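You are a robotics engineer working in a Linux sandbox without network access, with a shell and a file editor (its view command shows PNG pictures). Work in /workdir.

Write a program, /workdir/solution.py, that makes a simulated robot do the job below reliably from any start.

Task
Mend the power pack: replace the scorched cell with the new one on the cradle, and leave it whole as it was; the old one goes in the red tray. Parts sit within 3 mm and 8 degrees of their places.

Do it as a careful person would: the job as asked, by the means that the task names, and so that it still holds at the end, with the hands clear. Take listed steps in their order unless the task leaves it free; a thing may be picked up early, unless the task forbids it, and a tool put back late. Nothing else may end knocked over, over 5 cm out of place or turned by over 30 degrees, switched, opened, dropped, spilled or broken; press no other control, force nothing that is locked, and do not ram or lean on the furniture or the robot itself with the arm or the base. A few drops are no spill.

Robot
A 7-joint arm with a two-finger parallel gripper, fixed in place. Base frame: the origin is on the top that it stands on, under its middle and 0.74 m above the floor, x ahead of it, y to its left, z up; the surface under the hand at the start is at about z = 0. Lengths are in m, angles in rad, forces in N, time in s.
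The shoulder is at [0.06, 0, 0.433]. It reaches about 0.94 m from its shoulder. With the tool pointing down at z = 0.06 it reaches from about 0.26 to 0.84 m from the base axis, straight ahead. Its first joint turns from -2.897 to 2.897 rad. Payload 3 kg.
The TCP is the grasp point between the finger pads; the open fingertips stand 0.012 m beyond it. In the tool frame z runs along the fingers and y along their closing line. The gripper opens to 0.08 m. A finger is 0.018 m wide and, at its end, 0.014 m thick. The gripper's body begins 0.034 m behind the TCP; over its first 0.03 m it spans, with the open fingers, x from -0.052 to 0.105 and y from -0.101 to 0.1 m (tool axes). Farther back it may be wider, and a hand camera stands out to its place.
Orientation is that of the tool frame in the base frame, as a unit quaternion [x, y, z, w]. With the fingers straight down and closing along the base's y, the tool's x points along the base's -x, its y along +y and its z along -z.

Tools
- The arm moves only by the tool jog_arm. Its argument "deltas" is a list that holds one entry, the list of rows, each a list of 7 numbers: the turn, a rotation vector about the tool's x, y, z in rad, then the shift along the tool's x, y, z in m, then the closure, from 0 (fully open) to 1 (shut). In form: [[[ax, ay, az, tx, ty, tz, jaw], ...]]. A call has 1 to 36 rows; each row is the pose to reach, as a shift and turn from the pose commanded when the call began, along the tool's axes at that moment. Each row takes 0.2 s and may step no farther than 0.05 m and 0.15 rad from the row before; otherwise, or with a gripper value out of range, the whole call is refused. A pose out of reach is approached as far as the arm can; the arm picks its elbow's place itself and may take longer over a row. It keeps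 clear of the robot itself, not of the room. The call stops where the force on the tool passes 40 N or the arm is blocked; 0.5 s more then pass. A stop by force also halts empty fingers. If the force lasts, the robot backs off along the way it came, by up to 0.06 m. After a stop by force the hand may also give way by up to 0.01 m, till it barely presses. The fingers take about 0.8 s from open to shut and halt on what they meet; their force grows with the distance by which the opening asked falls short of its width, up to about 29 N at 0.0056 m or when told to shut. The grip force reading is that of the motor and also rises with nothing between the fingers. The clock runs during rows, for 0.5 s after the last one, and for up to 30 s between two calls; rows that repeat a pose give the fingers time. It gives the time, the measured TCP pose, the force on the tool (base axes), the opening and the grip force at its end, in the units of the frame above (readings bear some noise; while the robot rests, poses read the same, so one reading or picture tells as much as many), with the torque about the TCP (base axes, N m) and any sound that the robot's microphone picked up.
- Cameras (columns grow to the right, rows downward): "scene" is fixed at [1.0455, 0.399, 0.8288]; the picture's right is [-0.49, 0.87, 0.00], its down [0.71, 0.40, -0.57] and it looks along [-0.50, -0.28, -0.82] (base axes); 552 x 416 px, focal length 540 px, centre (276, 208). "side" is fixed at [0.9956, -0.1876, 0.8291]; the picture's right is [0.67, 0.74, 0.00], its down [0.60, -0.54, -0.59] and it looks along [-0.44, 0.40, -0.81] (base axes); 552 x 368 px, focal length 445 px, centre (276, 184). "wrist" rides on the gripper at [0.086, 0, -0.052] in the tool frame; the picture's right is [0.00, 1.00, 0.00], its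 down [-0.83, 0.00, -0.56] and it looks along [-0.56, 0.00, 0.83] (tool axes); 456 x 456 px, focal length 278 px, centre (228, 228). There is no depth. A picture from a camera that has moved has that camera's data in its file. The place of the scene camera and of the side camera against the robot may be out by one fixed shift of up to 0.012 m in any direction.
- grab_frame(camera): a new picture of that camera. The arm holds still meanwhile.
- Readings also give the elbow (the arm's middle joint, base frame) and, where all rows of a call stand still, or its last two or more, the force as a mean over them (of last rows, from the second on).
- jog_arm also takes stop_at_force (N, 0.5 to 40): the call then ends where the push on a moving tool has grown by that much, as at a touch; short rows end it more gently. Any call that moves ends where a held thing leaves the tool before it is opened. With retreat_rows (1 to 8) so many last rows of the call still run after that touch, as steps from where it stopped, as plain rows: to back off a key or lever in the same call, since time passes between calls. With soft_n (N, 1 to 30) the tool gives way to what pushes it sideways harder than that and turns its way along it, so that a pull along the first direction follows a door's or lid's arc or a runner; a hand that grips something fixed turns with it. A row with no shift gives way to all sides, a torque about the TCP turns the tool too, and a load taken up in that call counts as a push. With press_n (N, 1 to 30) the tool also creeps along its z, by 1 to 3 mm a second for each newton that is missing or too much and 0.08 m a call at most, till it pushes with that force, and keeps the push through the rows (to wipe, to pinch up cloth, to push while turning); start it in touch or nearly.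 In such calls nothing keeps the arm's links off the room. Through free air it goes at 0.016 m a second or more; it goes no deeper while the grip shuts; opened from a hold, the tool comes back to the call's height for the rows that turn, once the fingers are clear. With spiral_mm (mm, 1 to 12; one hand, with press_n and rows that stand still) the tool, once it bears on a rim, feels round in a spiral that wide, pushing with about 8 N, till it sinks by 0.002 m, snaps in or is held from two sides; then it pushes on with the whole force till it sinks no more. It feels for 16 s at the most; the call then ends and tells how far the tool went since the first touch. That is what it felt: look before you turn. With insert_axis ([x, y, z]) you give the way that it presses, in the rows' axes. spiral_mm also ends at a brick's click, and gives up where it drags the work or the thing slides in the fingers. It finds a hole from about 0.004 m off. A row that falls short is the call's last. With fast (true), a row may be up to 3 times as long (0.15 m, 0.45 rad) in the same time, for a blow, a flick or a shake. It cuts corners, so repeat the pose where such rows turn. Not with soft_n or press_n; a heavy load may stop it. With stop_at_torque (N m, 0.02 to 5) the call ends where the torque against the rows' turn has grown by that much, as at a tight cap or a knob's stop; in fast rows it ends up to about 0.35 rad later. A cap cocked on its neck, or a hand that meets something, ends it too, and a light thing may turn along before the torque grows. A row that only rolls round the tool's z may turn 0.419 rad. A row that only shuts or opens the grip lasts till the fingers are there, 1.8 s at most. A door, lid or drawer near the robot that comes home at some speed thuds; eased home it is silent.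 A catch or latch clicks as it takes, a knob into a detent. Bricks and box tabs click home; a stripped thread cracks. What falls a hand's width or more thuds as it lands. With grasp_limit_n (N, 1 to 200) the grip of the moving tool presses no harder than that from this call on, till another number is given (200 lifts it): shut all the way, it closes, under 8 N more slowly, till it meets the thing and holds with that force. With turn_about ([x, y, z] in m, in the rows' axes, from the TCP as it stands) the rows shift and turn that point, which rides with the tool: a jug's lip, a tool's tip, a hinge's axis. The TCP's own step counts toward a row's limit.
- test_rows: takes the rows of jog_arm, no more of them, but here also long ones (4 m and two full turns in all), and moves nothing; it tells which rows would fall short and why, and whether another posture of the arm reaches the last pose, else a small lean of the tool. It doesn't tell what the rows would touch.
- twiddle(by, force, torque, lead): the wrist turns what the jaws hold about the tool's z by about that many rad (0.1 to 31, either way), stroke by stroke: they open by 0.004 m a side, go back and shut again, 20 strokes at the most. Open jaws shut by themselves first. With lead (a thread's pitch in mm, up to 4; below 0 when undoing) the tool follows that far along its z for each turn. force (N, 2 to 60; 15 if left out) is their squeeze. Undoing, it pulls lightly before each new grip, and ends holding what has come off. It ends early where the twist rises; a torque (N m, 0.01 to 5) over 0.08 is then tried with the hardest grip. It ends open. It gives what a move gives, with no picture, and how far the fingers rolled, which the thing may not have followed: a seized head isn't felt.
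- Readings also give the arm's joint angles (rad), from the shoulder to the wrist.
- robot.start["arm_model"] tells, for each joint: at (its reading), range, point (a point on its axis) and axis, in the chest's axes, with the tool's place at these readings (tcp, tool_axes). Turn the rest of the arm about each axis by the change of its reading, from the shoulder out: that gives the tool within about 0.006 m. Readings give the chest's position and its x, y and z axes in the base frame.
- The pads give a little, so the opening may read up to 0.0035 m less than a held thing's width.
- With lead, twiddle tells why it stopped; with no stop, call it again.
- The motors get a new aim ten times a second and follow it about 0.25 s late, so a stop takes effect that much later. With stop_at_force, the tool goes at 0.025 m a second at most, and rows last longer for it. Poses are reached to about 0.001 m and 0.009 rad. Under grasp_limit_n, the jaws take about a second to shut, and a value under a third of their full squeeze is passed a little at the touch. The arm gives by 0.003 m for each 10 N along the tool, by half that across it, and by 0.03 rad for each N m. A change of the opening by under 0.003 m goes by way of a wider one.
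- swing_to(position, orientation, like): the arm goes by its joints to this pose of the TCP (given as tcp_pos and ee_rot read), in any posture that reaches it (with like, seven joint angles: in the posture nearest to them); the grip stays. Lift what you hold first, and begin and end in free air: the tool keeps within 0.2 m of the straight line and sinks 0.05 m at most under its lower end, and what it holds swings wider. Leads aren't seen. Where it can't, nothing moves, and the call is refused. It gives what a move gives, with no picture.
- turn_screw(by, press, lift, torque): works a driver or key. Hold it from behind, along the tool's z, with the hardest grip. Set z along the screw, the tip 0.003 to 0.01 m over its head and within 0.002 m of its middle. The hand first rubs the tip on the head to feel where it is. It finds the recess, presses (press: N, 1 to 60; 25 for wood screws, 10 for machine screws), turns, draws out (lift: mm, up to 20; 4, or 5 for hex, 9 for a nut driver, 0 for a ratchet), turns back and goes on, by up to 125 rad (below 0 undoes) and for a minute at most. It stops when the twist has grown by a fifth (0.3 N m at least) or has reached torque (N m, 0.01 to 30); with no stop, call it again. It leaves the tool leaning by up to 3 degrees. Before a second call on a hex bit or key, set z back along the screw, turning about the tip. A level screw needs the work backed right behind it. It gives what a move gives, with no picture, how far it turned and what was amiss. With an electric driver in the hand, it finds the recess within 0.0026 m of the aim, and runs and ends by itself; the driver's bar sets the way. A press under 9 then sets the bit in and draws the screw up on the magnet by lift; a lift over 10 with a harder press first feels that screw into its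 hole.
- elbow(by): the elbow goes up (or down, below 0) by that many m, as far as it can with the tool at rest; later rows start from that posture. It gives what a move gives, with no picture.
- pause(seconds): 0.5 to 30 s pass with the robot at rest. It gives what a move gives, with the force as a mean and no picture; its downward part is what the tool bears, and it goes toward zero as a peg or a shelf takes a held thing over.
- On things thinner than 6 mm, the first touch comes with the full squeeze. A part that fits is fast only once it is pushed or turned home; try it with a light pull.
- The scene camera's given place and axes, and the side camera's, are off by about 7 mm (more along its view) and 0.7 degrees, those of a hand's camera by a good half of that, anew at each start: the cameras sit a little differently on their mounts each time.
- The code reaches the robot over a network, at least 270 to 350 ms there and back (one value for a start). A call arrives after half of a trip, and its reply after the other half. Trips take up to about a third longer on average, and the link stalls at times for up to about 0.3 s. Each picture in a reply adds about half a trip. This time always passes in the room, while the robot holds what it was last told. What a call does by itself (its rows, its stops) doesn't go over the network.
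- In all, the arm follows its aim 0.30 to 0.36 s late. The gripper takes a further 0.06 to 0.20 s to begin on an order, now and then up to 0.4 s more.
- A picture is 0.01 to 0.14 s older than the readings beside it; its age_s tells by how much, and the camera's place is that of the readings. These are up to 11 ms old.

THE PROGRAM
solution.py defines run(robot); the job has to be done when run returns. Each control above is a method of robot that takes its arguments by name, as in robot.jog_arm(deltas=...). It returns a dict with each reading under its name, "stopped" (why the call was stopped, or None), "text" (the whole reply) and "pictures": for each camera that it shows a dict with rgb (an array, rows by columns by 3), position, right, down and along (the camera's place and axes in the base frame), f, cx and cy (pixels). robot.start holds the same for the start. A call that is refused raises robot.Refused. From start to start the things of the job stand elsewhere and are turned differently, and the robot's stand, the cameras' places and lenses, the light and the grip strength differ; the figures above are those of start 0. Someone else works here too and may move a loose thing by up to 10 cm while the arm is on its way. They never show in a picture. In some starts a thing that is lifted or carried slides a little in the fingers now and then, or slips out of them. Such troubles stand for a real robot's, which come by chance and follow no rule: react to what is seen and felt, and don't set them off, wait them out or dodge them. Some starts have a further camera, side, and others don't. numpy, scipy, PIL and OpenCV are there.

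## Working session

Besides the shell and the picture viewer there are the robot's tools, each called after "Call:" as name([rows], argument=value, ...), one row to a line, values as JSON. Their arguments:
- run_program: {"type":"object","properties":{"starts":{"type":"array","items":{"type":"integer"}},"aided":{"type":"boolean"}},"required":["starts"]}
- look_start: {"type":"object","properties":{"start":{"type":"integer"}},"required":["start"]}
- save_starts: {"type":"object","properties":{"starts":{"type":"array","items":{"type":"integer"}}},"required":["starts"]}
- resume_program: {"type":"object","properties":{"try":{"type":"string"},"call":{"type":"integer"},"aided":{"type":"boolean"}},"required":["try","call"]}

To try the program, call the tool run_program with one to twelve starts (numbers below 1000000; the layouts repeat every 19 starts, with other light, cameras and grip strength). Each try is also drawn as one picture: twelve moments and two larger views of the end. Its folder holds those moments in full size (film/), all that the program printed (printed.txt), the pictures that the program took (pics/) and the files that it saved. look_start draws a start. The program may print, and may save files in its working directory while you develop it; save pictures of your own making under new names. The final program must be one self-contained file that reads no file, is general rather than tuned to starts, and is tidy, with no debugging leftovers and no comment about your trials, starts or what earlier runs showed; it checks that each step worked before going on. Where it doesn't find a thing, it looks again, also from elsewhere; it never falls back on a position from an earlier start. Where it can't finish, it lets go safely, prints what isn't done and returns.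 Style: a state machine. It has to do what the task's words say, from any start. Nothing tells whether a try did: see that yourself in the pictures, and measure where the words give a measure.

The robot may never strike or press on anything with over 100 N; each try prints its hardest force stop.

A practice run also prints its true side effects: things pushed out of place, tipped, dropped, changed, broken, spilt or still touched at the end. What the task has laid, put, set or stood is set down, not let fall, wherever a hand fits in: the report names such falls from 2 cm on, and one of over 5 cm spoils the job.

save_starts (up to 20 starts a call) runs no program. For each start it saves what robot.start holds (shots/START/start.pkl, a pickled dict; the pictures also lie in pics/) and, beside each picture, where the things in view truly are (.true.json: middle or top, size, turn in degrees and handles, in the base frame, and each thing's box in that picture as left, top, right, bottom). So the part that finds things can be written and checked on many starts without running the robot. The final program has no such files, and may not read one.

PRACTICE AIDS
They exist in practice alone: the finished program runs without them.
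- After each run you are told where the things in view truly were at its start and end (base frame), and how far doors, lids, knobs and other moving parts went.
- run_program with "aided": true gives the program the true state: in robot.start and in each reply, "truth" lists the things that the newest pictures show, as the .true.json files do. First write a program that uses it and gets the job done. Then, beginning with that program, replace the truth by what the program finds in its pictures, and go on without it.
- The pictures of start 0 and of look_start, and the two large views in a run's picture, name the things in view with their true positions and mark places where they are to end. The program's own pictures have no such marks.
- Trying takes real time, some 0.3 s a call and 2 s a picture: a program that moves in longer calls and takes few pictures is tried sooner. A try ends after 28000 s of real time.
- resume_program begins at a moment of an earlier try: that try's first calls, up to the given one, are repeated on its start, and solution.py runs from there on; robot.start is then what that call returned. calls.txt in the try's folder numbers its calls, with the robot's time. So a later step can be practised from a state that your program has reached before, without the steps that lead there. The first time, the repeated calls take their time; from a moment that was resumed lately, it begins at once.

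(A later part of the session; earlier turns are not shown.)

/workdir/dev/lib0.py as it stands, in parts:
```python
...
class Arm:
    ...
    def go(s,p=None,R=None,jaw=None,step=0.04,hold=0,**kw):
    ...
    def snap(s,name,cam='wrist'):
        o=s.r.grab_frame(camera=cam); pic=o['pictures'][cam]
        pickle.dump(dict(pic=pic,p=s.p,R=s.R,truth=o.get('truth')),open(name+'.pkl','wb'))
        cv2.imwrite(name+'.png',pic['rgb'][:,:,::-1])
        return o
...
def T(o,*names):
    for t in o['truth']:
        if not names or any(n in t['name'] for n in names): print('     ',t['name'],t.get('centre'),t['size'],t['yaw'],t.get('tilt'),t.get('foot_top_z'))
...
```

Call:
run_program(starts=[0,1,3,4,7,8], aided=true)

```text
start 0: the program ran to its end; ended at 200 s after 138 calls; force stops 0; side effects: none; picture: runs/011_start0/film.png
truly, at the start (base frame, m): cell middle [0.318, -0.06, 0.009], turned 108.0 degrees; battery cover middle [0.5, 0.135, 0.032], turned 180.0 degrees; scrap top [0.795, 0.135, 0.004], turned 180.0 degrees; cradle middle [0.22, 0.15, 0.008], turned 180.0 degrees
truly, at the end (base frame, m): cell middle [0.535, 0.135, 0.024], turned 180.0 degrees; battery cover middle [0.5, 0.135, 0.032], turned 180.0 degrees; scorched cell middle [0.779, 0.131, 0.013], turned 180.0 degrees; scrap top [0.795, 0.135, 0.004], turned 180.0 degrees; cradle middle [0.22, 0.15, 0.008], turned 180.0 degrees; leaflet middle [0.58, -0.185, 0.133], turned 175.0 degrees; red tray middle [0.795, 0.135, 0.011], turned 180.0 degrees
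pick battery cover 9.9 0.0398 28.8
  heard pop 11.3
pick steel clip 28.2 0.0287 29.4
  heard pop 29.5
pick steel clip 46.3 0.0286 29.1
  heard pop 47.7
pick cell retainer 64.6 0.0233 28.7
cells [('c', [-106, 0, 24], 0.0), ('c', [182, 195, 9], -72.0), ('c', [35, 0, 24], 0.0), ('c', [107, 0, 24], 0.0), ('s', [-35, 0, 24], 0.0)]
pick scorched cell 86.4 0.0174 29.1
pick cell 108.3 0.0173 28.6
  SLIDE t 118.1 cell (array([-1,  0,  7]), 1) (array([0, 1, 7]), 5) [0.014, 0.034] since 9.8 w 0.0176 29.1 [-35, 0, 31]
  seat cell [-35, 0, 24] 5
pick cell retainer 129.3 0.0234 28.7
  seat cell retainer [1, 0, 33] 0
pick steel clip 147.9 0.0283 29.5
  heard snap 157.0
  seat steel clip [107, 0, 27] 0
pick steel clip 168.9 0.0286 28.8
  heard snap 177.7
  seat steel clip [-106, 0, 27] 0
pick battery cover 188.3 0.0399 28.5
  heard snap 196.6
  seat battery cover [0, 0, 32] 0
DONE

start 1: the program crashed; ended at 26 s after 17 calls; force stops 5, the hardest at 48 N; side effects: none; picture: runs/011_start1/film.png
truly, at the start (base frame, m): cell middle [0.294, -0.036, 0.009], turned 114.0 degrees; battery cover middle [0.5, 0.135, 0.032], turned 180.0 degrees; scrap top [0.795, 0.135, 0.004], turned 180.0 degrees; leaflet middle [0.595, -0.168, 0.133], turned -167.0 degrees
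truly, at the end (base frame, m): cell middle [0.294, -0.036, 0.009], turned 114.0 degrees; battery cover middle [0.5, 0.135, 0.032], turned 180.0 degrees; scrap top [0.795, 0.135, 0.004], turned 180.0 degrees; cradle middle [0.22, 0.15, 0.008], turned 180.0 degrees; leaflet middle [0.621, -0.09, 0.133], turned -169.0 degrees; red tray middle [0.795, 0.135, 0.011], turned 180.0 degrees
pick battery cover 9.9 0.0001 26.5
  SLIDE t 11.5 battery cover (array([ 10, 246, 158]), 0) (array([ 10, 247, 164]), 0) [0.015, 0.049] since 1.6 w 0.0001 26.5 [11, 224, 226]
  SLIDE t 12.9 battery cover (array([ 10, 247, 164]), 0) (array([ 11, 252, 194]), 0) [0.015, 0.049] since 3.0 w 0.0001 26.7 [12, 225, 257]
  SLIDE t 15.7 battery cover (array([ 11, 252, 194]), 0) (array([ 30, -93, 228]), 0) [0.015, 0.049] since 5.8 w 0.0001 26.4 [-32, -91, 261]
  SLIDE t 17.9 battery cover (array([ 30, -93, 228]), 0) (array([ 30, -92,   1]), 0) [0.015, 0.049] since 8.0 w 0.0001 26.8 [-31, -92, 34]
  SLIDE t 19.4 battery cover (array([ 30, -92,   1]), 0) (array([ 30, -92, -13]), 0) [0.015, 0.049] since 9.5 w 0.0001 26.6 [-31, -92, 20]
Traceback (most recent call last):
  File "solution.py", line 133, in run
    pick('steel clip',P(0.1065,0,0),0.034,0.05,True,0.027); park(k1,0.019,0.045)
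    ~~~~^^^^^^^^^^^^^^^^^^^^^^^^^^^^^^^^^^^^^^^^^^^^^^^^^^
  File "solution.py", line 105, in pick
    t=look(name,near); p=np.array(t['centre']); Rg=R if seat else down(math.radians(t['yaw']))
  File "solution.py", line 100, in look
    t=find(o,name,near)
  File "solution.py", line 70, in find
    return c[0]
           ~^^^
IndexError: list index out of range

start 3: the program ran to its end; ended at 224 s after 145 calls; force stops 1, the hardest at 40 N; side effects: none; picture: runs/011_start3/film.png
truly, at the start (base frame, m): cell middle [0.251, 0.265, 0.009], turned 140.0 degrees; battery cover middle [0.506, 0.201, 0.032], turned -135.0 degrees; scrap top [0.714, 0.41, 0.004], turned -135.0 degrees; leaflet middle [0.688, 0.018, 0.133], turned -134.0 degrees; cradle middle [0.297, 0.014, 0.008], turned -135.0 degrees; tape measure middle [0.502, -0.332, 0.033], turned -160.0 degrees
truly, at the end (base frame, m): cell middle [0.531, 0.226, 0.024], turned -135.0 degrees; battery cover middle [0.506, 0.201, 0.032], turned -135.0 degrees; scorched cell middle [0.701, 0.401, 0.013], turned -135.0 degrees; scrap top [0.714, 0.41, 0.004], turned -135.0 degrees; leaflet middle [0.688, 0.018, 0.133], turned -134.0 degrees; cradle middle [0.297, 0.014, 0.008], turned -135.0 degrees; red tray middle [0.714, 0.41, 0.011], turned -135.0 degrees
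pick battery cover 10.7 0.0396 31.8
  heard pop 12.1
pick steel clip 31.1 0.0282 31.6
  heard pop 32.5
pick steel clip 50.2 0.0283 32.2
  heard pop 51.6
pick cell retainer 69.1 0.0234 32.2
cells [('c', [-107, -1, 24], 0.0), ('c', [135, -226, 9], 275.0), ('c', [35, 0, 24], 0.0), ('c', [107, -1, 24], 0.0), ('s', [-36, -1, 24], 0.0)]
pick scorched cell 93.0 0.0172 31.9
pick cell 115.9 0.0172 32.0
  seat cell [-35, 0, 25] 9
pick cell retainer 138.5 0.0231 32.1
  seat cell retainer [-1, 1, 33] 0
pick steel clip 159.2 0.0281 32.1
  heard snap 168.9
  seat steel clip [107, -1, 27] 0
pick steel clip 181.1 0.0282 31.7
  seat steel clip [-104, -1, 29] 0
  heard snap 197.8
  seat steel clip [-107, -1, 27] 0
pick battery cover 209.4 0.0399 32.4
  heard snap 219.8
  seat battery cover [0, 0, 32] 0
DONE

start 4: the program ran to its end; ended at 285 s after 203 calls; force stops 5, the hardest at 42 N; side effects: none; picture: runs/011_start4/film.png
truly, at the start (base frame, m): cell middle [0.42, 0.375, 0.009], turned -8.0 degrees; battery cover middle [0.47, 0.166, 0.032], turned -135.0 degrees; scrap top [0.679, 0.375, 0.004], turned -135.0 degrees; red tray middle [0.679, 0.375, 0.011], turned -135.0 degrees; leaflet middle [0.679, -0.049, 0.133], turned -128.0 degrees
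truly, at the end (base frame, m): cell middle [0.495, 0.191, 0.024], turned -135.0 degrees; cell retainer middle [0.471, 0.166, 0.033], turned -135.0 degrees; protection board middle [0.471, 0.166, 0.041], turned -135.0 degrees; steel clip middle [0.545, 0.242, 0.028], turned -135.0 degrees; steel clip middle [0.386, 0.1, 0.032], turned -137.0 degrees; battery cover middle [0.53, 0.107, 0.017], turned -140.0 degrees; scorched cell middle [0.668, 0.365, 0.013], turned -135.0 degrees; scrap top [0.679, 0.375, 0.004], turned -135.0 degrees; leaflet middle [0.679, -0.049, 0.133], turned -128.0 degrees; cradle middle [0.262, -0.021, 0.008], turned -135.0 degrees; red tray middle [0.679, 0.375, 0.011], turned -135.0 degrees
pick battery cover 10.3 0.0396 38.3
  heard pop 11.7
pick steel clip 28.8 0.0284 38.0
  heard pop 30.2
pick steel clip 47.1 0.0282 37.8
  heard pop 48.4
  SLIDE t 54.0 steel clip (array([ 0, -1,  7]), 0) (array([0, 1, 8]), 0) [0.0, 0.023] since 6.9 w 0.0282 38.1 [-119, 90, 19]
pick cell retainer 65.2 0.0233 37.7
cells [('c', [-107, 1, 24], 0.0), ('c', [-112, -183, 9], 127.0), ('c', [35, 0, 24], 0.0), ('c', [106, 0, 24], 0.0), ('s', [-35, 0, 24], 0.0)]
pick scorched cell 88.6 0.0174 37.5
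pick cell 110.7 0.0173 38.0
  seat cell [-35, 0, 24] 1
pick cell retainer 134.1 0.0235 37.9
  seat cell retainer [0, 1, 33] 0
pick steel clip 154.1 0.0287 38.6
  seat steel clip [107, -1, 46] 0
  seat steel clip [105, 1, 44] 1
  seat steel clip [107, 1, 44] 1
  seat steel clip [105, 1, 44] 0
  seat steel clip [107, 1, 44] 0
pick steel clip 201.0 0.0284 37.5
  seat steel clip [-106, -1, 44] 1
  seat steel clip [-107, -1, 44] 1
  seat steel clip [-106, -1, 44] 0
  seat steel clip [-107, -1, 44] 0
  seat steel clip [-106, -1, 43] 0
pick battery cover 245.8 0.0395 37.6
  SLIDE t 250.1 battery cover (array([0, 0, 6]), 0) (array([1, 0, 4]), 7) [0.015, 0.086] since 4.3 w 0.0398 38.1 [-4, 2, 55]
  seat battery cover [-3, 1, 51] 7
  seat battery cover [-4, 1, 51] 7
  seat battery cover [-3, 1, 51] 7
  seat battery cover [-3, 0, 51] 7
  seat battery cover [-4, 2, 51] 7
DONE

start 7: the program ran to its end; ended at 245 s after 161 calls; force stops 2, the hardest at 40 N; side effects: none; picture: runs/011_start7/film.png
truly, at the start (base frame, m): cell middle [-0.042, 0.377, 0.009], turned -32.0 degrees; battery cover middle [0.115, 0.45, 0.032], turned -90.0 degrees; scrap top [0.115, 0.745, 0.004], turned -90.0 degrees; leaflet middle [0.353, 0.408, 0.133], turned -80.0 degrees; cradle middle [0.1, 0.17, 0.008], turned -90.0 degrees; red tray middle [0.115, 0.745, 0.011], turned -90.0 degrees
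truly, at the end (base frame, m): cell middle [0.114, 0.486, 0.024], turned -90.0 degrees; battery cover middle [0.115, 0.45, 0.032], turned -90.0 degrees; scorched cell middle [0.117, 0.73, 0.013], turned -90.0 degrees; scrap top [0.115, 0.745, 0.004], turned -90.0 degrees; leaflet middle [0.382, 0.415, 0.133], turned -85.0 degrees; cradle middle [0.1, 0.17, 0.008], turned -90.0 degrees; red tray middle [0.115, 0.745, 0.011], turned -90.0 degrees
pick battery cover 11.6 0.0396 38.3
  heard pop 13.0
  SLIDE t 18.2 battery cover (array([1, 0, 6]), 0) (array([ 1,  0, 15]), 0) [0.0, 0.034] since 6.6 w 0.0402 0.1 [-31, -239, 32]
pick steel clip 31.4 0.0284 37.8
  heard pop 32.8
pick steel clip 50.3 0.0281 38.2
  heard pop 51.7
pick cell retainer 69.0 0.023 38.2
cells [('c', [-107, 0, 24], 0.0), ('c', [73, -157, 9], 58.0), ('c', [35, 0, 24], 0.0), ('c', [106, 0, 24], 0.0), ('s', [-36, 0, 24], 0.0)]
pick scorched cell 93.1 0.0169 38.1
pick cell 115.0 0.0171 38.5
  seat cell [-36, 0, 24] 1
pick cell retainer 136.9 0.0232 37.7
  seat cell retainer [-1, 0, 33] 0
pick steel clip 158.4 0.0285 38.3
  heard snap 167.8
  seat steel clip [107, 0, 27] 1
pick steel clip 180.3 0.0282 38.1
  heard snap 189.5
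  seat steel clip [-107, 0, 27] 0
  heard pop 190.7
  heard snap 196.5
  seat steel clip [-107, 0, 27] 0
  heard pop 197.7
  heard snap 203.5
  seat steel clip [-107, 0, 27] 0
  heard pop 204.8
  seat steel clip [-105, 0, 29] 0
  heard snap 217.6
  seat steel clip [-107, 0, 27] 0
  heard pop 218.8
  MOVED battery cover [-30, -240, 0] [-30, -232, 17] -90.0 0 224.1
pick battery cover 230.5 0.0398 38.5
  heard snap 240.6
  seat battery cover [0, 0, 32] 0
DONE

start 8: the program ran to its end; ended at 234 s after 165 calls; force stops 0; side effects: none; picture: runs/011_start8/film.png
truly, at the start (base frame, m): cell middle [0.123, 0.344, 0.009], turned -39.0 degrees; battery cover middle [0.329, 0.378, 0.032], turned -135.0 degrees; scrap top [0.538, 0.587, 0.004], turned -135.0 degrees; leaflet middle [0.568, 0.164, 0.133], turned -124.0 degrees
truly, at the end (base frame, m): cell middle [0.354, 0.403, 0.024], turned -135.0 degrees; battery cover middle [0.329, 0.378, 0.032], turned -135.0 degrees; scorched cell middle [0.524, 0.579, 0.013], turned -135.0 degrees; scrap top [0.538, 0.587, 0.004], turned -135.0 degrees; cradle middle [0.12, 0.191, 0.008], turned -135.0 degrees; leaflet middle [0.568, 0.164, 0.133], turned -124.0 degrees; red tray middle [0.538, 0.587, 0.011], turned -135.0 degrees
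pick battery cover 10.5 0.0397 45.1
  heard pop 11.9
pick steel clip 28.6 0.0281 45.3
  heard pop 29.9
pick steel clip 46.5 0.0285 45.3
  heard pop 47.9
pick cell retainer 64.0 0.0233 45.1
cells [('c', [-107, -1, 24], 0.0), ('c', [170, -122, 9], 96.0), ('c', [35, 0, 24], 0.0), ('c', [106, 0, 24], 0.0), ('s', [-35, 0, 24], 0.0)]
pick scorched cell 86.2 0.017 45.1
pick cell 108.0 0.0172 45.0
  seat cell [-35, 0, 24] 0
pick cell retainer 129.6 0.0233 45.1
  seat cell retainer [-1, 1, 33] 0
pick steel clip 147.6 0.0287 44.5
  SLIDE t 151.1 steel clip (array([0, 0, 5]), 0) (array([-2,  0, 13]), 3) [0.033, 0.056] since 3.5 w 0.0282 45.1 [104, -1, 58]
  heard snap 156.4
  seat steel clip [107, -1, 27] 2
  heard pop 157.5
  seat steel clip [105, 0, 29] 3
  SLIDE t 169.4 steel clip (array([-2,  0, 13]), 3) (array([-1,  0, 13]), 1) [0.015, 0.038] since 21.8 w 0.0281 44.8 [108, 0, 40]
  heard snap 169.4
  seat steel clip [107, -1, 27] 1
  heard pop 170.5
  heard snap 175.8
  seat steel clip [107, -1, 27] 1
  heard pop 176.9
  heard snap 182.3
  seat steel clip [106, 0, 27] 0
  heard pop 183.4
pick steel clip 194.8 0.0284 44.7
  heard snap 203.4
  seat steel clip [-107, -1, 27] 0
pick battery cover 214.6 0.0395 44.8
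  seat battery cover [-1, 1, 34] 1
  heard snap 229.7
  seat battery cover [0, 0, 32] 0
DONE
```

```bash
cd /workdir; awk '$2>145 && $2<175' runs/011_start4/calls.txt | tr '\n' ';'; ls runs/011_start4/pics | tr '\n' ' '
```

```text
97 146.4 s jog_arm;98 147.9 s jog_arm;99 148.3 s grab_frame;100 149.6 s jog_arm;101 150.9 s jog_arm;102 152.1 s jog_arm;103 154.1 s jog_arm;104 155.7 s jog_arm;105 157.6 s jog_arm;106 158.8 s jog_arm;107 160.0 s jog_arm;108 161.1 s jog_arm;109 162.7 s jog_arm;110 163.9 s jog_arm;111 165.1 s jog_arm;112 166.2 s jog_arm;113 167.4 s jog_arm;114 169.1 s jog_arm;115 170.2 s jog_arm;116 171.4 s jog_arm;117 172.7 s jog_arm;118 173.9 s jog_arm;000_scene.json 000_scene.png 000_side.json 000_side.png 000_wrist.json 000_wrist.png 003_wrist.json 003_wrist.png 019_wrist.json 019_wrist.png 036_wrist.json 036_wrist.png 052_wrist.json 052_wrist.png 068_wrist.json 068_wrist.png 071_wrist.json 071_wrist.png 088_wrist.json 088_wrist.png 105_wrist.json 105_wrist.png 122_wrist.json 122_wrist.png 161_wrist.json 161_wrist.png 200_wrist.json 200_wrist.png 
```

View /workdir/runs/011_start4/film.png

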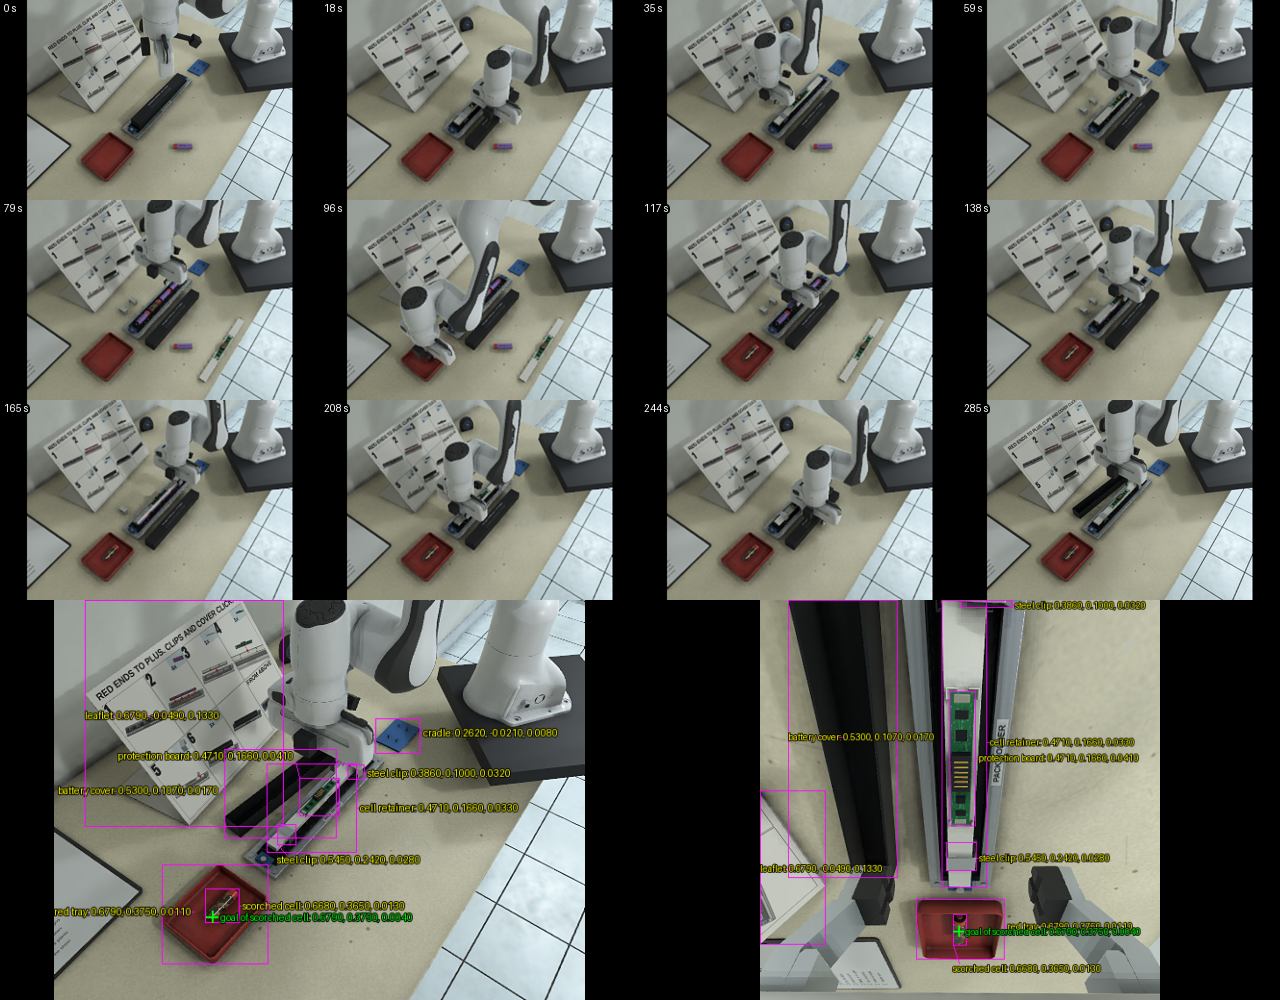

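```bash
cd /workdir/dev && cat > e9.py <<'EOF'
def run(robot):
    a=Arm(robot); a.jaw=1.0
    o=a.snap('s0'); T(o,'clip','retainer'); print(a.p, robot.start['ee_rot'])
    o=a.go(a.cp+[0,0,-0.025],stop_at_force=8); T(o,'clip','retainer'); print(o['stopped'])
    o=a.snap('s1')
    for i in range(4):
        o=a.go(a.cp+[0,0,-0.001],hold=2); T(o,'clip','retainer')
    o=a.snap('s2')
EOF
cat lib0.py e9.py > ../solution.py
```

```text
(no output)
```

Call:
resume_program(try="011_start4", call=113, aided=true)

```text
start 4: the program ran to its end; ended at 172 s after 8 calls; force stops 0; side effects: bp clip is still touched; picture: runs/012_start4/film.png
truly, at the start (base frame, m): cell middle [0.42, 0.375, 0.009], turned -8.0 degrees; battery cover middle [0.47, 0.166, 0.032], turned -135.0 degrees; scrap top [0.679, 0.375, 0.004], turned -135.0 degrees; red tray middle [0.679, 0.375, 0.011], turned -135.0 degrees; leaflet middle [0.679, -0.049, 0.133], turned -128.0 degrees
truly, at the end (base frame, m): cell middle [0.545, 0.242, 0.024], turned -135.0 degrees; cell middle [0.495, 0.191, 0.024], turned -135.0 degrees; cell middle [0.445, 0.142, 0.024], turned -135.0 degrees; cell middle [0.394, 0.091, 0.024], turned -135.0 degrees; cell retainer middle [0.474, 0.163, 0.036], turned -135.0 degrees; protection board middle [0.478, 0.159, 0.042], turned -135.0 degrees; steel clip middle [0.617, 0.186, 0.011], turned -135.0 degrees; steel clip middle [0.397, 0.091, 0.043], turned -135.0 degrees; battery cover middle [0.428, 0.25, 0.017], turned -135.0 degrees; scorched cell middle [0.668, 0.365, 0.013], turned -135.0 degrees; scrap top [0.679, 0.375, 0.004], turned -135.0 degrees; cradle middle [0.262, -0.021, 0.008], turned -135.0 degrees; leaflet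 middle [0.679, -0.049, 0.133], turned -128.0 degrees; red tray middle [0.679, 0.375, 0.011], turned -135.0 degrees
473, 0.164, 0.035] [0.294, 0.024, 0.013] -135.0 29 [0.024, 0.046]
      steel clip [0.617, 0.186, 0.011] [0.018, 0.029, 0.023] -135.0 0 [0.0, 0.023]
      steel clip [0.396, 0.091, 0.05] [0.018, 0.029, 0.023] -135.0 0 [0.039, 0.062]
[0.3961 0.0918 0.0571] [-0.383, 0.924, 0.001, 0.004]
  -> [0.3971 0.0913 0.0502] err [ 1.  -0.5 18.1] F [1.7, -2.6, 2.2] M [-0.06, -0.03, -0.01] w 0.0283 g 38.0 stop stopped in row 1: the force on the tool changed by as much a []
      cell retainer [0.474, 0.163, 0.036] [0.294, 0.024, 0.013] -135.0 36 [0.023, 0.048]
      steel clip [0.617, 0.186, 0.011] [0.018, 0.029, 0.023] -135.0 0 [0.0, 0.023]
      steel clip [0.397, 0.091, 0.044] [0.018, 0.029, 0.023] -135.0 0 [0.032, 0.055]
stopped in row 1: the force on the tool changed by as much as was asked; the commanded pose now lies on the row's line, as far along as the tool got
  -> [0.3967 0.0918 0.0504] err [-0.4  0.5  1.2] F [2.4, -4.5, 3.3] M [-0.13, -0.05, 0.0] w 0.0283 g 38.2 stop  [('mean force', [1.93, -4.34, 3.31])]
      cell retainer [0.473, 0.164, 0.035] [0.294, 0.024, 0.013] -135.0 32 [0.023, 0.047]
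      steel clip [0.617, 0.186, 0.011] [0.018, 0.029, 0.023] -135.0 0 [0.0, 0.023]
      steel clip [0.397, 0.091, 0.044] [0.018, 0.029, 0.023] -135.0 1 [0.032, 0.055]
  -> [0.3967 0.0917 0.0503] err [-0.4  0.4  2.1] F [1.3, -3.9, 5.3] M [-0.17, -0.07, 0.0] w 0.0283 g 37.9 stop  [('mean force', [1.74, -2.69, 5.03])]
      cell retainer [0.473, 0.164, 0.035] [0.294, 0.024, 0.013] -135.0 33 [0.023, 0.047]
      steel clip [0.617, 0.186, 0.011] [0.018, 0.029, 0.023] -135.0 0 [0.0, 0.023]
      steel clip [0.397, 0.091, 0.044] [0.018, 0.029, 0.023] -135.0 1 [0.032, 0.055]
  -> [0.397  0.0915 0.0498] err [-0.1  0.2  2.6] F [1.6, -6.8, 8.3] M [-0.24, -0.05, -0.01] w 0.0283 g 38.4 stop  [('mean force', [1.58, -5.04, 8.38])]
      cell retainer [0.474, 0.163, 0.036] [0.294, 0.024, 0.013] -135.0 36 [0.023, 0.048]
      steel clip [0.617, 0.186, 0.011] [0.018, 0.029, 0.023] -135.0 0 [0.0, 0.023]
      steel clip [0.397, 0.091, 0.043] [0.018, 0.029, 0.023] -135.0 1 [0.032, 0.055]
  -> [0.3973 0.091  0.0495] err [ 0.2 -0.3  3.3] F [1.5, -3.8, 10.1] M [-0.24, -0.06, 0.0] w 0.0283 g 38.5 stop  [('mean force', [1.33, -4.24, 10.4])]
      cell retainer [0.474, 0.163, 0.036] [0.294, 0.024, 0.013] -135.0 40 [0.023, 0.049]
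      steel clip [0.617, 0.186, 0.011] [0.018, 0.029, 0.023] -135.0 0 [0.0, 0.023]
      steel clip [0.397, 0.091, 0.043] [0.018, 0.029, 0.023] -135.0 1 [0.031, 0.054]
```

```bash
cd /workdir/dev && cat > geo0.py <<'EOF'
import pickle,cv2,numpy as np,math
from scipy.spatial.transform import Rotation as Rot
from scipy.optimize import least_squares
class V:
    def __init__(s,f):
        d=pickle.load(open(f,'rb')); p=d['pic']; s.name=f; s.d=d
        s.im=p['rgb'].astype('f4'); s.pos=np.array(p['position']); s.A=Rot.from_matrix(np.c_[p['right'],p['down'],p['along']]).as_matrix(); s.f=p['f']; s.c=np.array([p['cx'],p['cy']])-0.5
    def cam(s,cal): return s.pos+s.A@cal[:3], s.A@Rot.from_rotvec(cal[3:6]).as_matrix()
    def proj(s,P,cal):
        pos,A=s.cam(cal); q=(P-pos)@A; n=q[...,:2]/q[...,2:]
        if len(cal)>6: n=n*(1+cal[6]+cal[7]*(n**2).sum(-1,keepdims=True))
        return n*s.f+s.c
def measure(v,cal,segs,rng,chunk=14):
    """segs: list of (a,b) 3d; returns idx,t,uv,normal,strength"""
    out=[]
    for i,(a,b) in enumerate(segs):
        t=np.linspace(0,1,400); P=a+np.outer(t,b-a); pos,A=v.cam(cal); ok=((P-pos)@A)[:,2]>0.01; uv=v.proj(P,cal); ok&=(uv>6).all(1)&(uv<450).all(1)
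        ok&=~((uv[:,1]>305)&(np.abs(uv[:,0]-228)>v.d.get('gap',100)))
        if ok.sum()<3: continue
        t,uv=t[ok],uv[ok]; s=np.r_[0,np.cumsum(np.minimum(np.linalg.norm(np.diff(uv,axis=0),axis=1),8))]
        n=max(1,int((s[-1]-4)//chunk))
        if s[-1]<8: continue
        for k in range(n):
            sc=2+(s[-1]-4)*(k+.5)/n; tc=np.interp(sc,s,t); c=v.proj(a+tc*(b-a),cal); d=v.proj(a+(tc+1e-3)*(b-a),cal)-c; d/=np.linalg.norm(d); nn=np.array([-d[1],d[0]])
            L=(s[-1]-4)/n; al=np.linspace(-L/2,L/2,12); ac=np.arange(-rng-1,rng+1.01,0.25)
            G=(c+al[:,None,None]*d+ac[None,:,None]*nn).astype('f4')
            pr=cv2.remap(v.im,G[...,0],G[...,1],cv2.INTER_CUBIC).mean(0)
            g=np.linalg.norm(pr[4:]-pr[:-4],axis=1); x=ac[2:-2]; j=np.argmax(g*np.exp(-.5*(x/rng)**2)); 
            while 0<j<len(g)-1 and max(g[j-1],g[j+1])>g[j]: j+=1 if g[j+1]>g[j-1] else -1
            if j in(0,len(g)-1) or g[j]<5: continue
            o=x[j]+0.25*0.5*(g[j-1]-g[j+1])/(g[j-1]-2*g[j]+g[j+1]-1e-9)
            out.append((i,tc,c+o*nn,nn,g[j]))
    return out
def rect(x0,x1,y0,y1,z):
    c=np.array([[x0,y0,z],[x1,y0,z],[x1,y1,z],[x0,y1,z]]); return [(c[i],c[(i+1)%4]) for i in range(4)]
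def ortho(v,cal,x0,x1,y0,y1,z,res=0.0001,g=0.6,plane='z'):
    X,Y=np.meshgrid(np.arange(x0,x1,res),np.arange(y1,y0,-res))
    P={'z':np.dstack([X,Y,0*X+z]),'y':np.dstack([X,0*X+z,Y]),'x':np.dstack([0*X+z,X,Y])}[plane]
    uv=v.proj(P+O,cal).astype('f4'); im=cv2.remap(v.im,uv[...,0],uv[...,1],cv2.INTER_CUBIC); im=(255*(np.clip(im,0,255)/255)**g).astype('u1')[:,:,::-1].copy()
    for m in range(math.ceil(x0*1000),int(x1*1000)+1):
        u=int(round((m/1000-x0)/res)); cv2.line(im,(u,0),(u,10 if m%5==0 else 4),(0,255,255),1)
        if m%10==0: cv2.putText(im,str(m),(u-10,24),0,0.4,(0,255,255),1)
    for m in range(math.ceil(y0*1000),int(y1*1000)+1):
        u=int(round((y1-m/1000)/res)); cv2.line(im,(0,u),(10 if m%5==0 else 4,u),(0,255,255),1)
        if m%10==0: cv2.putText(im,str(m),(12,u+4),0,0.4,(0,255,255),1)
    return im
O=np.array([0.5,0.135,0])
EOF
cat > geo1.py <<'EOF'
from geo0 import *
vs=[V(f'../runs/003_start0/a{i}.pkl') for i in range(7)]+[V('../runs/004_start0/g0.pkl')]
segs=[(a+O,b+O) for a,b in rect(-.151,.151,-.02,.02,.049)]
cal=np.zeros(6)
for it,rng in enumerate([14,12,8,5,3,2,2]):
    if it==6: cal=np.r_[cal,0,0]
    M=[measure(v,cal,segs,rng) for v in vs]
    def res(c):
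        r=[(v.proj(segs[i][0]+t*(segs[i][1]-segs[i][0]),c)-uv)@n for v,m in zip(vs,M) for i,t,uv,n,g in m]
        return np.array(r)
    s=least_squares(res,cal,loss='cauchy',f_scale=max(0.3,rng/6),x_scale=1e-3); cal=s.x; r=res(cal); print(rng,np.round(cal*1000,2),len(r),np.median(np.abs(r)),np.percentile(np.abs(r),90))
    if it==5: np.save('cal0.npy',cal)
EOF
python3 geo1.py
```

```text
14 [  1.25  -1.11  -0.23 -11.23  -2.42  -1.84] 367 0.32313963014705677 4.078284914872694
12 [  1.23  -1.05  -0.2  -10.94  -2.15  -2.01] 373 0.2791038931471218 2.2805504887067487
8 [  1.21  -1.15  -0.23 -11.94  -1.86  -2.01] 376 0.22466385873456668 0.9720719989534674
5 [  1.2   -1.19  -0.26 -12.13  -1.65  -2.03] 376 0.21762236132449828 0.884634906265888
3 [  1.2   -1.18  -0.25 -12.04  -1.54  -2.11] 370 0.20629432951418825 0.8118128383095496
2 [  1.2   -1.17  -0.25 -11.94  -1.52  -2.19] 364 0.19977533158426342 0.7553399006375997
2 [  1.18  -1.25  -0.44 -12.59  -1.29  -2.02   3.7   -1.65] 364 0.19725226188883876 0.6620398120998254
```

```bash
cd /workdir; ls; ls dev runs pics; cat dev/lib0.py; cat dev/e8.py
```

```text
dev
pics
runs
shots
solution.py
start0
dev:
cal0.npy
e1.py
e2.py
e3.py
e4.py
e5.py
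e6.py
e7.py
e8.py
e9.py
geo0.py
geo1.py
lib0.py
maps.py
mont.py

pics:
a.png
b.png
l.png
m0.png
m1.png
m2.png
z7.png

runs:
002_start1
003_start0
004_start0
005_start0
006_start0
007_start0
008_start10
009_start4
009_start6
011_start0
011_start1
011_start3
011_start4
011_start7
011_start8
012_start4
import math, json, pickle
import numpy as np
import cv2
from scipy.spatial.transform import Rotation as Rot

def down(yaw):
    """tool x along yaw, z down"""
    c,s=math.cos(yaw),math.sin(yaw)
    return np.array([[c,s,0],[s,-c,0],[0,0,-1.0]])

class Arm:
    def __init__(s,robot):
        s.r=robot; s.take(robot.start); s.jaw=0.0 if robot.start['width']>0.078 else 1.0
        s.cp,s.cR=s.p.copy(),s.R.copy(); s.n=0; s.v=True
    def take(s,o):
        s.o=o; s.p=np.array(o['tcp_pos'],float); s.R=Rot.from_quat(o['ee_rot']).as_matrix()
    def rows(s,ps,**kw):
        rows=[]
        for p,R,j in ps:
            rows.append([*map(float,Rot.from_matrix(s.cR.T@R).as_rotvec()),*map(float,s.cR.T@(p-s.cp)),float(j)])
        o=s.r.jog_arm(deltas=[rows],**kw); s.take(o); s.jaw=ps[-1][2]
        if o['stopped'] or any(k in kw for k in('soft_n','press_n')): s.cp,s.cR=s.p.copy(),s.R.copy()
        else: s.cp,s.cR=np.array(ps[-1][0],float),ps[-1][1].copy()
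        if s.v: print('  ->',np.round(s.p,4),'err',np.round((s.p-ps[-1][0])*1000,1),'F',o['ft_force'],'M',o['moment'],'w',o['width'],'g',o['gripper_force'],'stop',(o['stopped'] or '')[:60],[ (k,o[k]) for k in o if 'heard' in k or 'mean' in k])
        return o
    def go(s,p=None,R=None,jaw=None,step=0.04,hold=0,**kw):
        p=s.cp if p is None else np.array(p,float); R=s.cR if R is None else R; jaw=s.jaw if jaw is None else jaw
        rv=Rot.from_matrix(s.cR.T@R).as_rotvec(); p0,R0=s.cp.copy(),s.cR.copy()
        n=max(1,math.ceil(np.linalg.norm(p-p0)/step),math.ceil(np.linalg.norm(rv)/0.14))
        ps=[(p0+(p-p0)*k/n,R0@Rot.from_rotvec(rv*k/n).as_matrix(),jaw) for k in range(1,n+1)]
        ps+=[ps[-1]]*hold
        for i in range(0,len(ps),36):
            o=s.rows(ps[i:i+36],**kw)
            if o['stopped']: break
        return o
    def swing(s,p,R,**kw):
        o=s.r.swing_to(position=[float(x) for x in p],orientation=[float(x) for x in Rot.from_matrix(R).as_quat()],**kw); s.take(o)
        s.cp,s.cR=np.array(p,float),R.copy()
        print('  swing->',np.round(s.p,4),o['stopped'],o['joint angles'])
        return o
    def snap(s,name,cam='wrist'):
        o=s.r.grab_frame(camera=cam); pic=o['pictures'][cam]
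        pickle.dump(dict(pic=pic,p=s.p,R=s.R,truth=o.get('truth')),open(name+'.pkl','wb'))
        cv2.imwrite(name+'.png',pic['rgb'][:,:,::-1])
        return o
CAM_P=np.array([0.086,0,-0.052]); CAM_A=np.array([-0.5624,0,0.8268]); CAM_D=np.array([-0.8268,0,-0.5624]); CAM_R=np.array([0,1.,0])
def cam_pose(pos,along,dn):
    along=np.array(along,float); along/=np.linalg.norm(along)
    dn=np.array(dn,float); dn-=along*(dn@along); dn/=np.linalg.norm(dn)
    rt=np.cross(dn,along)
    R=np.c_[rt,dn,along]@np.c_[CAM_R,CAM_D,CAM_A].T
    R=Rot.from_matrix(R).as_matrix()
    return np.array(pos)-R@CAM_P,R
def W(w): return 1-w/0.08

def T(o,*names):
    for t in o['truth']:
        if not names or any(n in t['name'] for n in names): print('     ',t['name'],t.get('centre'),t['size'],t['yaw'],t.get('tilt'),t.get('foot_top_z'))
def fine(a,p,R=None,n=3,tol=0.0003):
    p=np.array(p,float); R=a.cR if R is None else R
    a.go(p,R)
    for i in range(n):
        e=p-a.p; er=Rot.from_matrix(R@a.R.T).as_rotvec()
        if a.v: print('     fine',np.round(e*1000,2),np.round(er*1000,1))
        if np.abs(e).max()<tol and np.abs(er).max()<0.002: break
        a.go(a.cp+e,Rot.from_rotvec(er).as_matrix()@a.cR)
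def find(o,name,near=None):
    c=[t for t in o['truth'] if t['name']==name]
    if near is not None: c.sort(key=lambda t:np.linalg.norm(np.array(t['centre'][:2])-near[:2]))
    return c[0]
class Lost(Exception): pass
def run(robot):
    a=Arm(robot); a.v=False
    cov=find(robot.start,'battery cover'); c0=np.array(cov['centre']); c0[2]=0; yaw=math.radians(cov['yaw'])
    ex=np.array([math.cos(yaw),math.sin(yaw),0]); ey=np.array([-ex[1],ex[0],0]); R=down(yaw)
    P=lambda x,y,z:c0+x*ex+y*ey+[0,0,z]
    L=lambda p:np.round([(p-c0)@ex*1000,(p-c0)@ey*1000,p[2]*1000]).astype(int).tolist()
    cell=np.array(find(robot.start,'cell')['centre']); cl=np.array(L(cell))/1000
    held=[None]; seen={}
    def watch(o):
        for t in o.get('truth',[]):
            if 'centre' not in t: continue
            p=np.array(t['centre']); 
            if held[0] and t['name']==held[0][0] and (t['name'] not in('cell','steel clip') or np.linalg.norm(p-a.p)<0.03):
                rel=np.round(a.R.T@(p-a.p)*1000).astype(int); st=(rel,t['tilt'])
                if held[0][1] is None: held[0][1]=st
                elif np.abs(rel-held[0][1][0]).max()>=2 or abs(t['tilt']-held[0][1][1])>=2:
                    print('  SLIDE t',o.get('time'),t['name'],held[0][1],st,t['foot_top_z'],'since',round(a.o['time']-held[0][2],1),'w',a.o['width'],a.o['gripper_force'],L(a.p)); held[0][1]=st
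    rows=a.rows
    def rows2(ps,**kw):
        o=rows(ps,**kw); watch(o)
        if o.get('heard'): print('  heard',o['heard'],o['time'])
        if held[0] and (o['width']<held[0][3]-0.002 or 'left' in (o['stopped'] or '')):
            print('  LOST',held[0][0],'t',o['time'],'since',round(o['time']-held[0][2],1),'at',L(a.p),o['stopped'],o['width'],o['gripper_force']); raise Lost
        return o
    a.rows=rows2
    def look(name,near):
        o=a.snap('x'); c=[t for t in o['truth'] if t['name']==name]
        if not c: o=a.snap('x','scene')
        t=find(o,name,near)
        if np.linalg.norm(np.array(t['centre'])[:2]-near[:2])>0.004: print('  MOVED',name,L(near),L(np.array(t['centre'])),t['yaw'],t['tilt'],a.o['time'])
        return t
    def pick(name,near,z,w,seat=False,lift=0.03):
        a.go([a.cp[0],a.cp[1],0.085]); a.go([near[0],near[1],0.085],R,jaw=W(w))
        t=look(name,near); p=np.array(t['centre']); Rg=R if seat else down(math.radians(t['yaw']))
        if seat: p=near
        a.go([p[0],p[1],0.085],Rg)
        fine(a,[p[0],p[1],z],Rg,n=1,tol=0.0007)
        a.go(jaw=1.0,hold=2); held[0]=[name,None,a.o['time'],a.o['width']]; print('pick',name,a.o['time'],a.o['width'],a.o['gripper_force'])
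        watch(a.o)
        if seat: a.go(a.cp+[0,0,0.006],step=0.003)
        a.go(a.cp+[0,0,lift-(0.006 if seat else 0)],step=0.02)
    def park(p,z,w):
        a.go([p[0],p[1],a.cp[2]],R); a.go([p[0],p[1],z+0.008]); a.go([p[0],p[1],z-0.006],stop_at_force=3); held[0]=None; a.go(jaw=W(w),hold=1)
    def seat(name,p,zh,z,w):
        a.go([p[0],p[1],zh],R)
        for k in range(5):
            t=find(a.o,name,a.p); off=np.array(t['centre'])-a.p; off[2]=0
            fine(a,np.array([p[0],p[1],zh])-off*(np.linalg.norm(off)>0.001),R,n=2,tol=0.0005)
            a.go(a.cp+[0,0,z-0.003-zh],stop_at_force=8)
            t=find(a.o,name,a.p); print('  seat',name,L(np.array(t['centre'])),t['tilt'])
            if a.p[2]<z+0.0012: break
            a.go(a.cp+[0,0,zh-a.p[2]])
        held[0]=None; a.go(jaw=W(w),hold=1)
    def free(y,hx,x=0): return not(abs(cl[1]-y)<0.075 and abs(cl[0]-x)<hx+0.05)
    xs=-0.03
    ys=[y for y in(-0.09,-0.165,-0.24,-0.3) if free(y,0.15,xs)]
    if len(ys)<2: xs=-0.17; ys=[-0.09,-0.165]
    pc,pr=P(xs,ys[0],0),P(xs,ys[1],0); k1,k2=P(-0.06,0.09,0),P(-0.12,0.09,0)
    steps=[]
    try:
        pick('battery cover',P(0,0,0),0.038,0.07,True,0.037); park(pc,0.023,0.06)
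        pick('steel clip',P(0.1065,0,0),0.034,0.05,True,0.027); park(k1,0.019,0.045)
        pick('steel clip',P(-0.1065,0,0),0.034,0.05,True,0.027); park(k2,0.019,0.045)
        pick('cell retainer',P(0,0,0),0.039,0.05,True,0.02); park(pr,0.012,0.045)
        a.go([a.cp[0],a.cp[1],0.085]); a.go(P(0,0,0.15)); o=a.snap('cells'); t=find(o,'scorched cell'); print('cells',[(t['name'][0],L(np.array(t['centre'])),t['yaw']-cov['yaw']) for t in o['truth'] if t['name'].endswith('cell')])
        bay=P(round((np.array(t['centre'])-c0)@ex/0.0355)*0.0355,0,0); Rb=down(math.radians(t['yaw']))
        pick('scorched cell',bay,0.032,0.035,True,0.022); park(P(-0.28,0,0),0.021,0.035)
        pick('cell',cell,0.016,0.04,False,0.04); seat('cell',bay,0.053,0.031,0.035)
        pick('cell retainer',pr,0.013,0.05,False,0.045); seat('cell retainer',P(0,0,0),0.052,0.040,0.045)
        pick('steel clip',k1,0.019,0.05,False,0.042); seat('steel clip',P(0.1065,0,0),0.058,0.034,0.045)
        pick('steel clip',k2,0.019,0.05,False,0.042); seat('steel clip',P(-0.1065,0,0),0.058,0.034,0.045)
        pick('battery cover',pc,0.023,0.07,False,0.053); a.go(P(0,0,0.076)); seat('battery cover',P(0,0,0),0.046,0.038,0.06)
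        a.go(P(0,0,0.15)); print('DONE')
    except Lost:
        n=held[0][0]; held[0]=None; a.go(a.cp+[0,0,0.15],jaw=0); o=a.snap('lost'); o2=a.snap('lost2','scene')
        for t in o['truth']+[t for t in o2['truth'] if t not in o['truth']]:
            if t['name']==n or(n=='cell retainer' and 'board' in t['name']): print('   lies',t['name'],L(np.array(t['centre'])),t['yaw']-cov['yaw'],t['tilt'],t['foot_top_z'])
```

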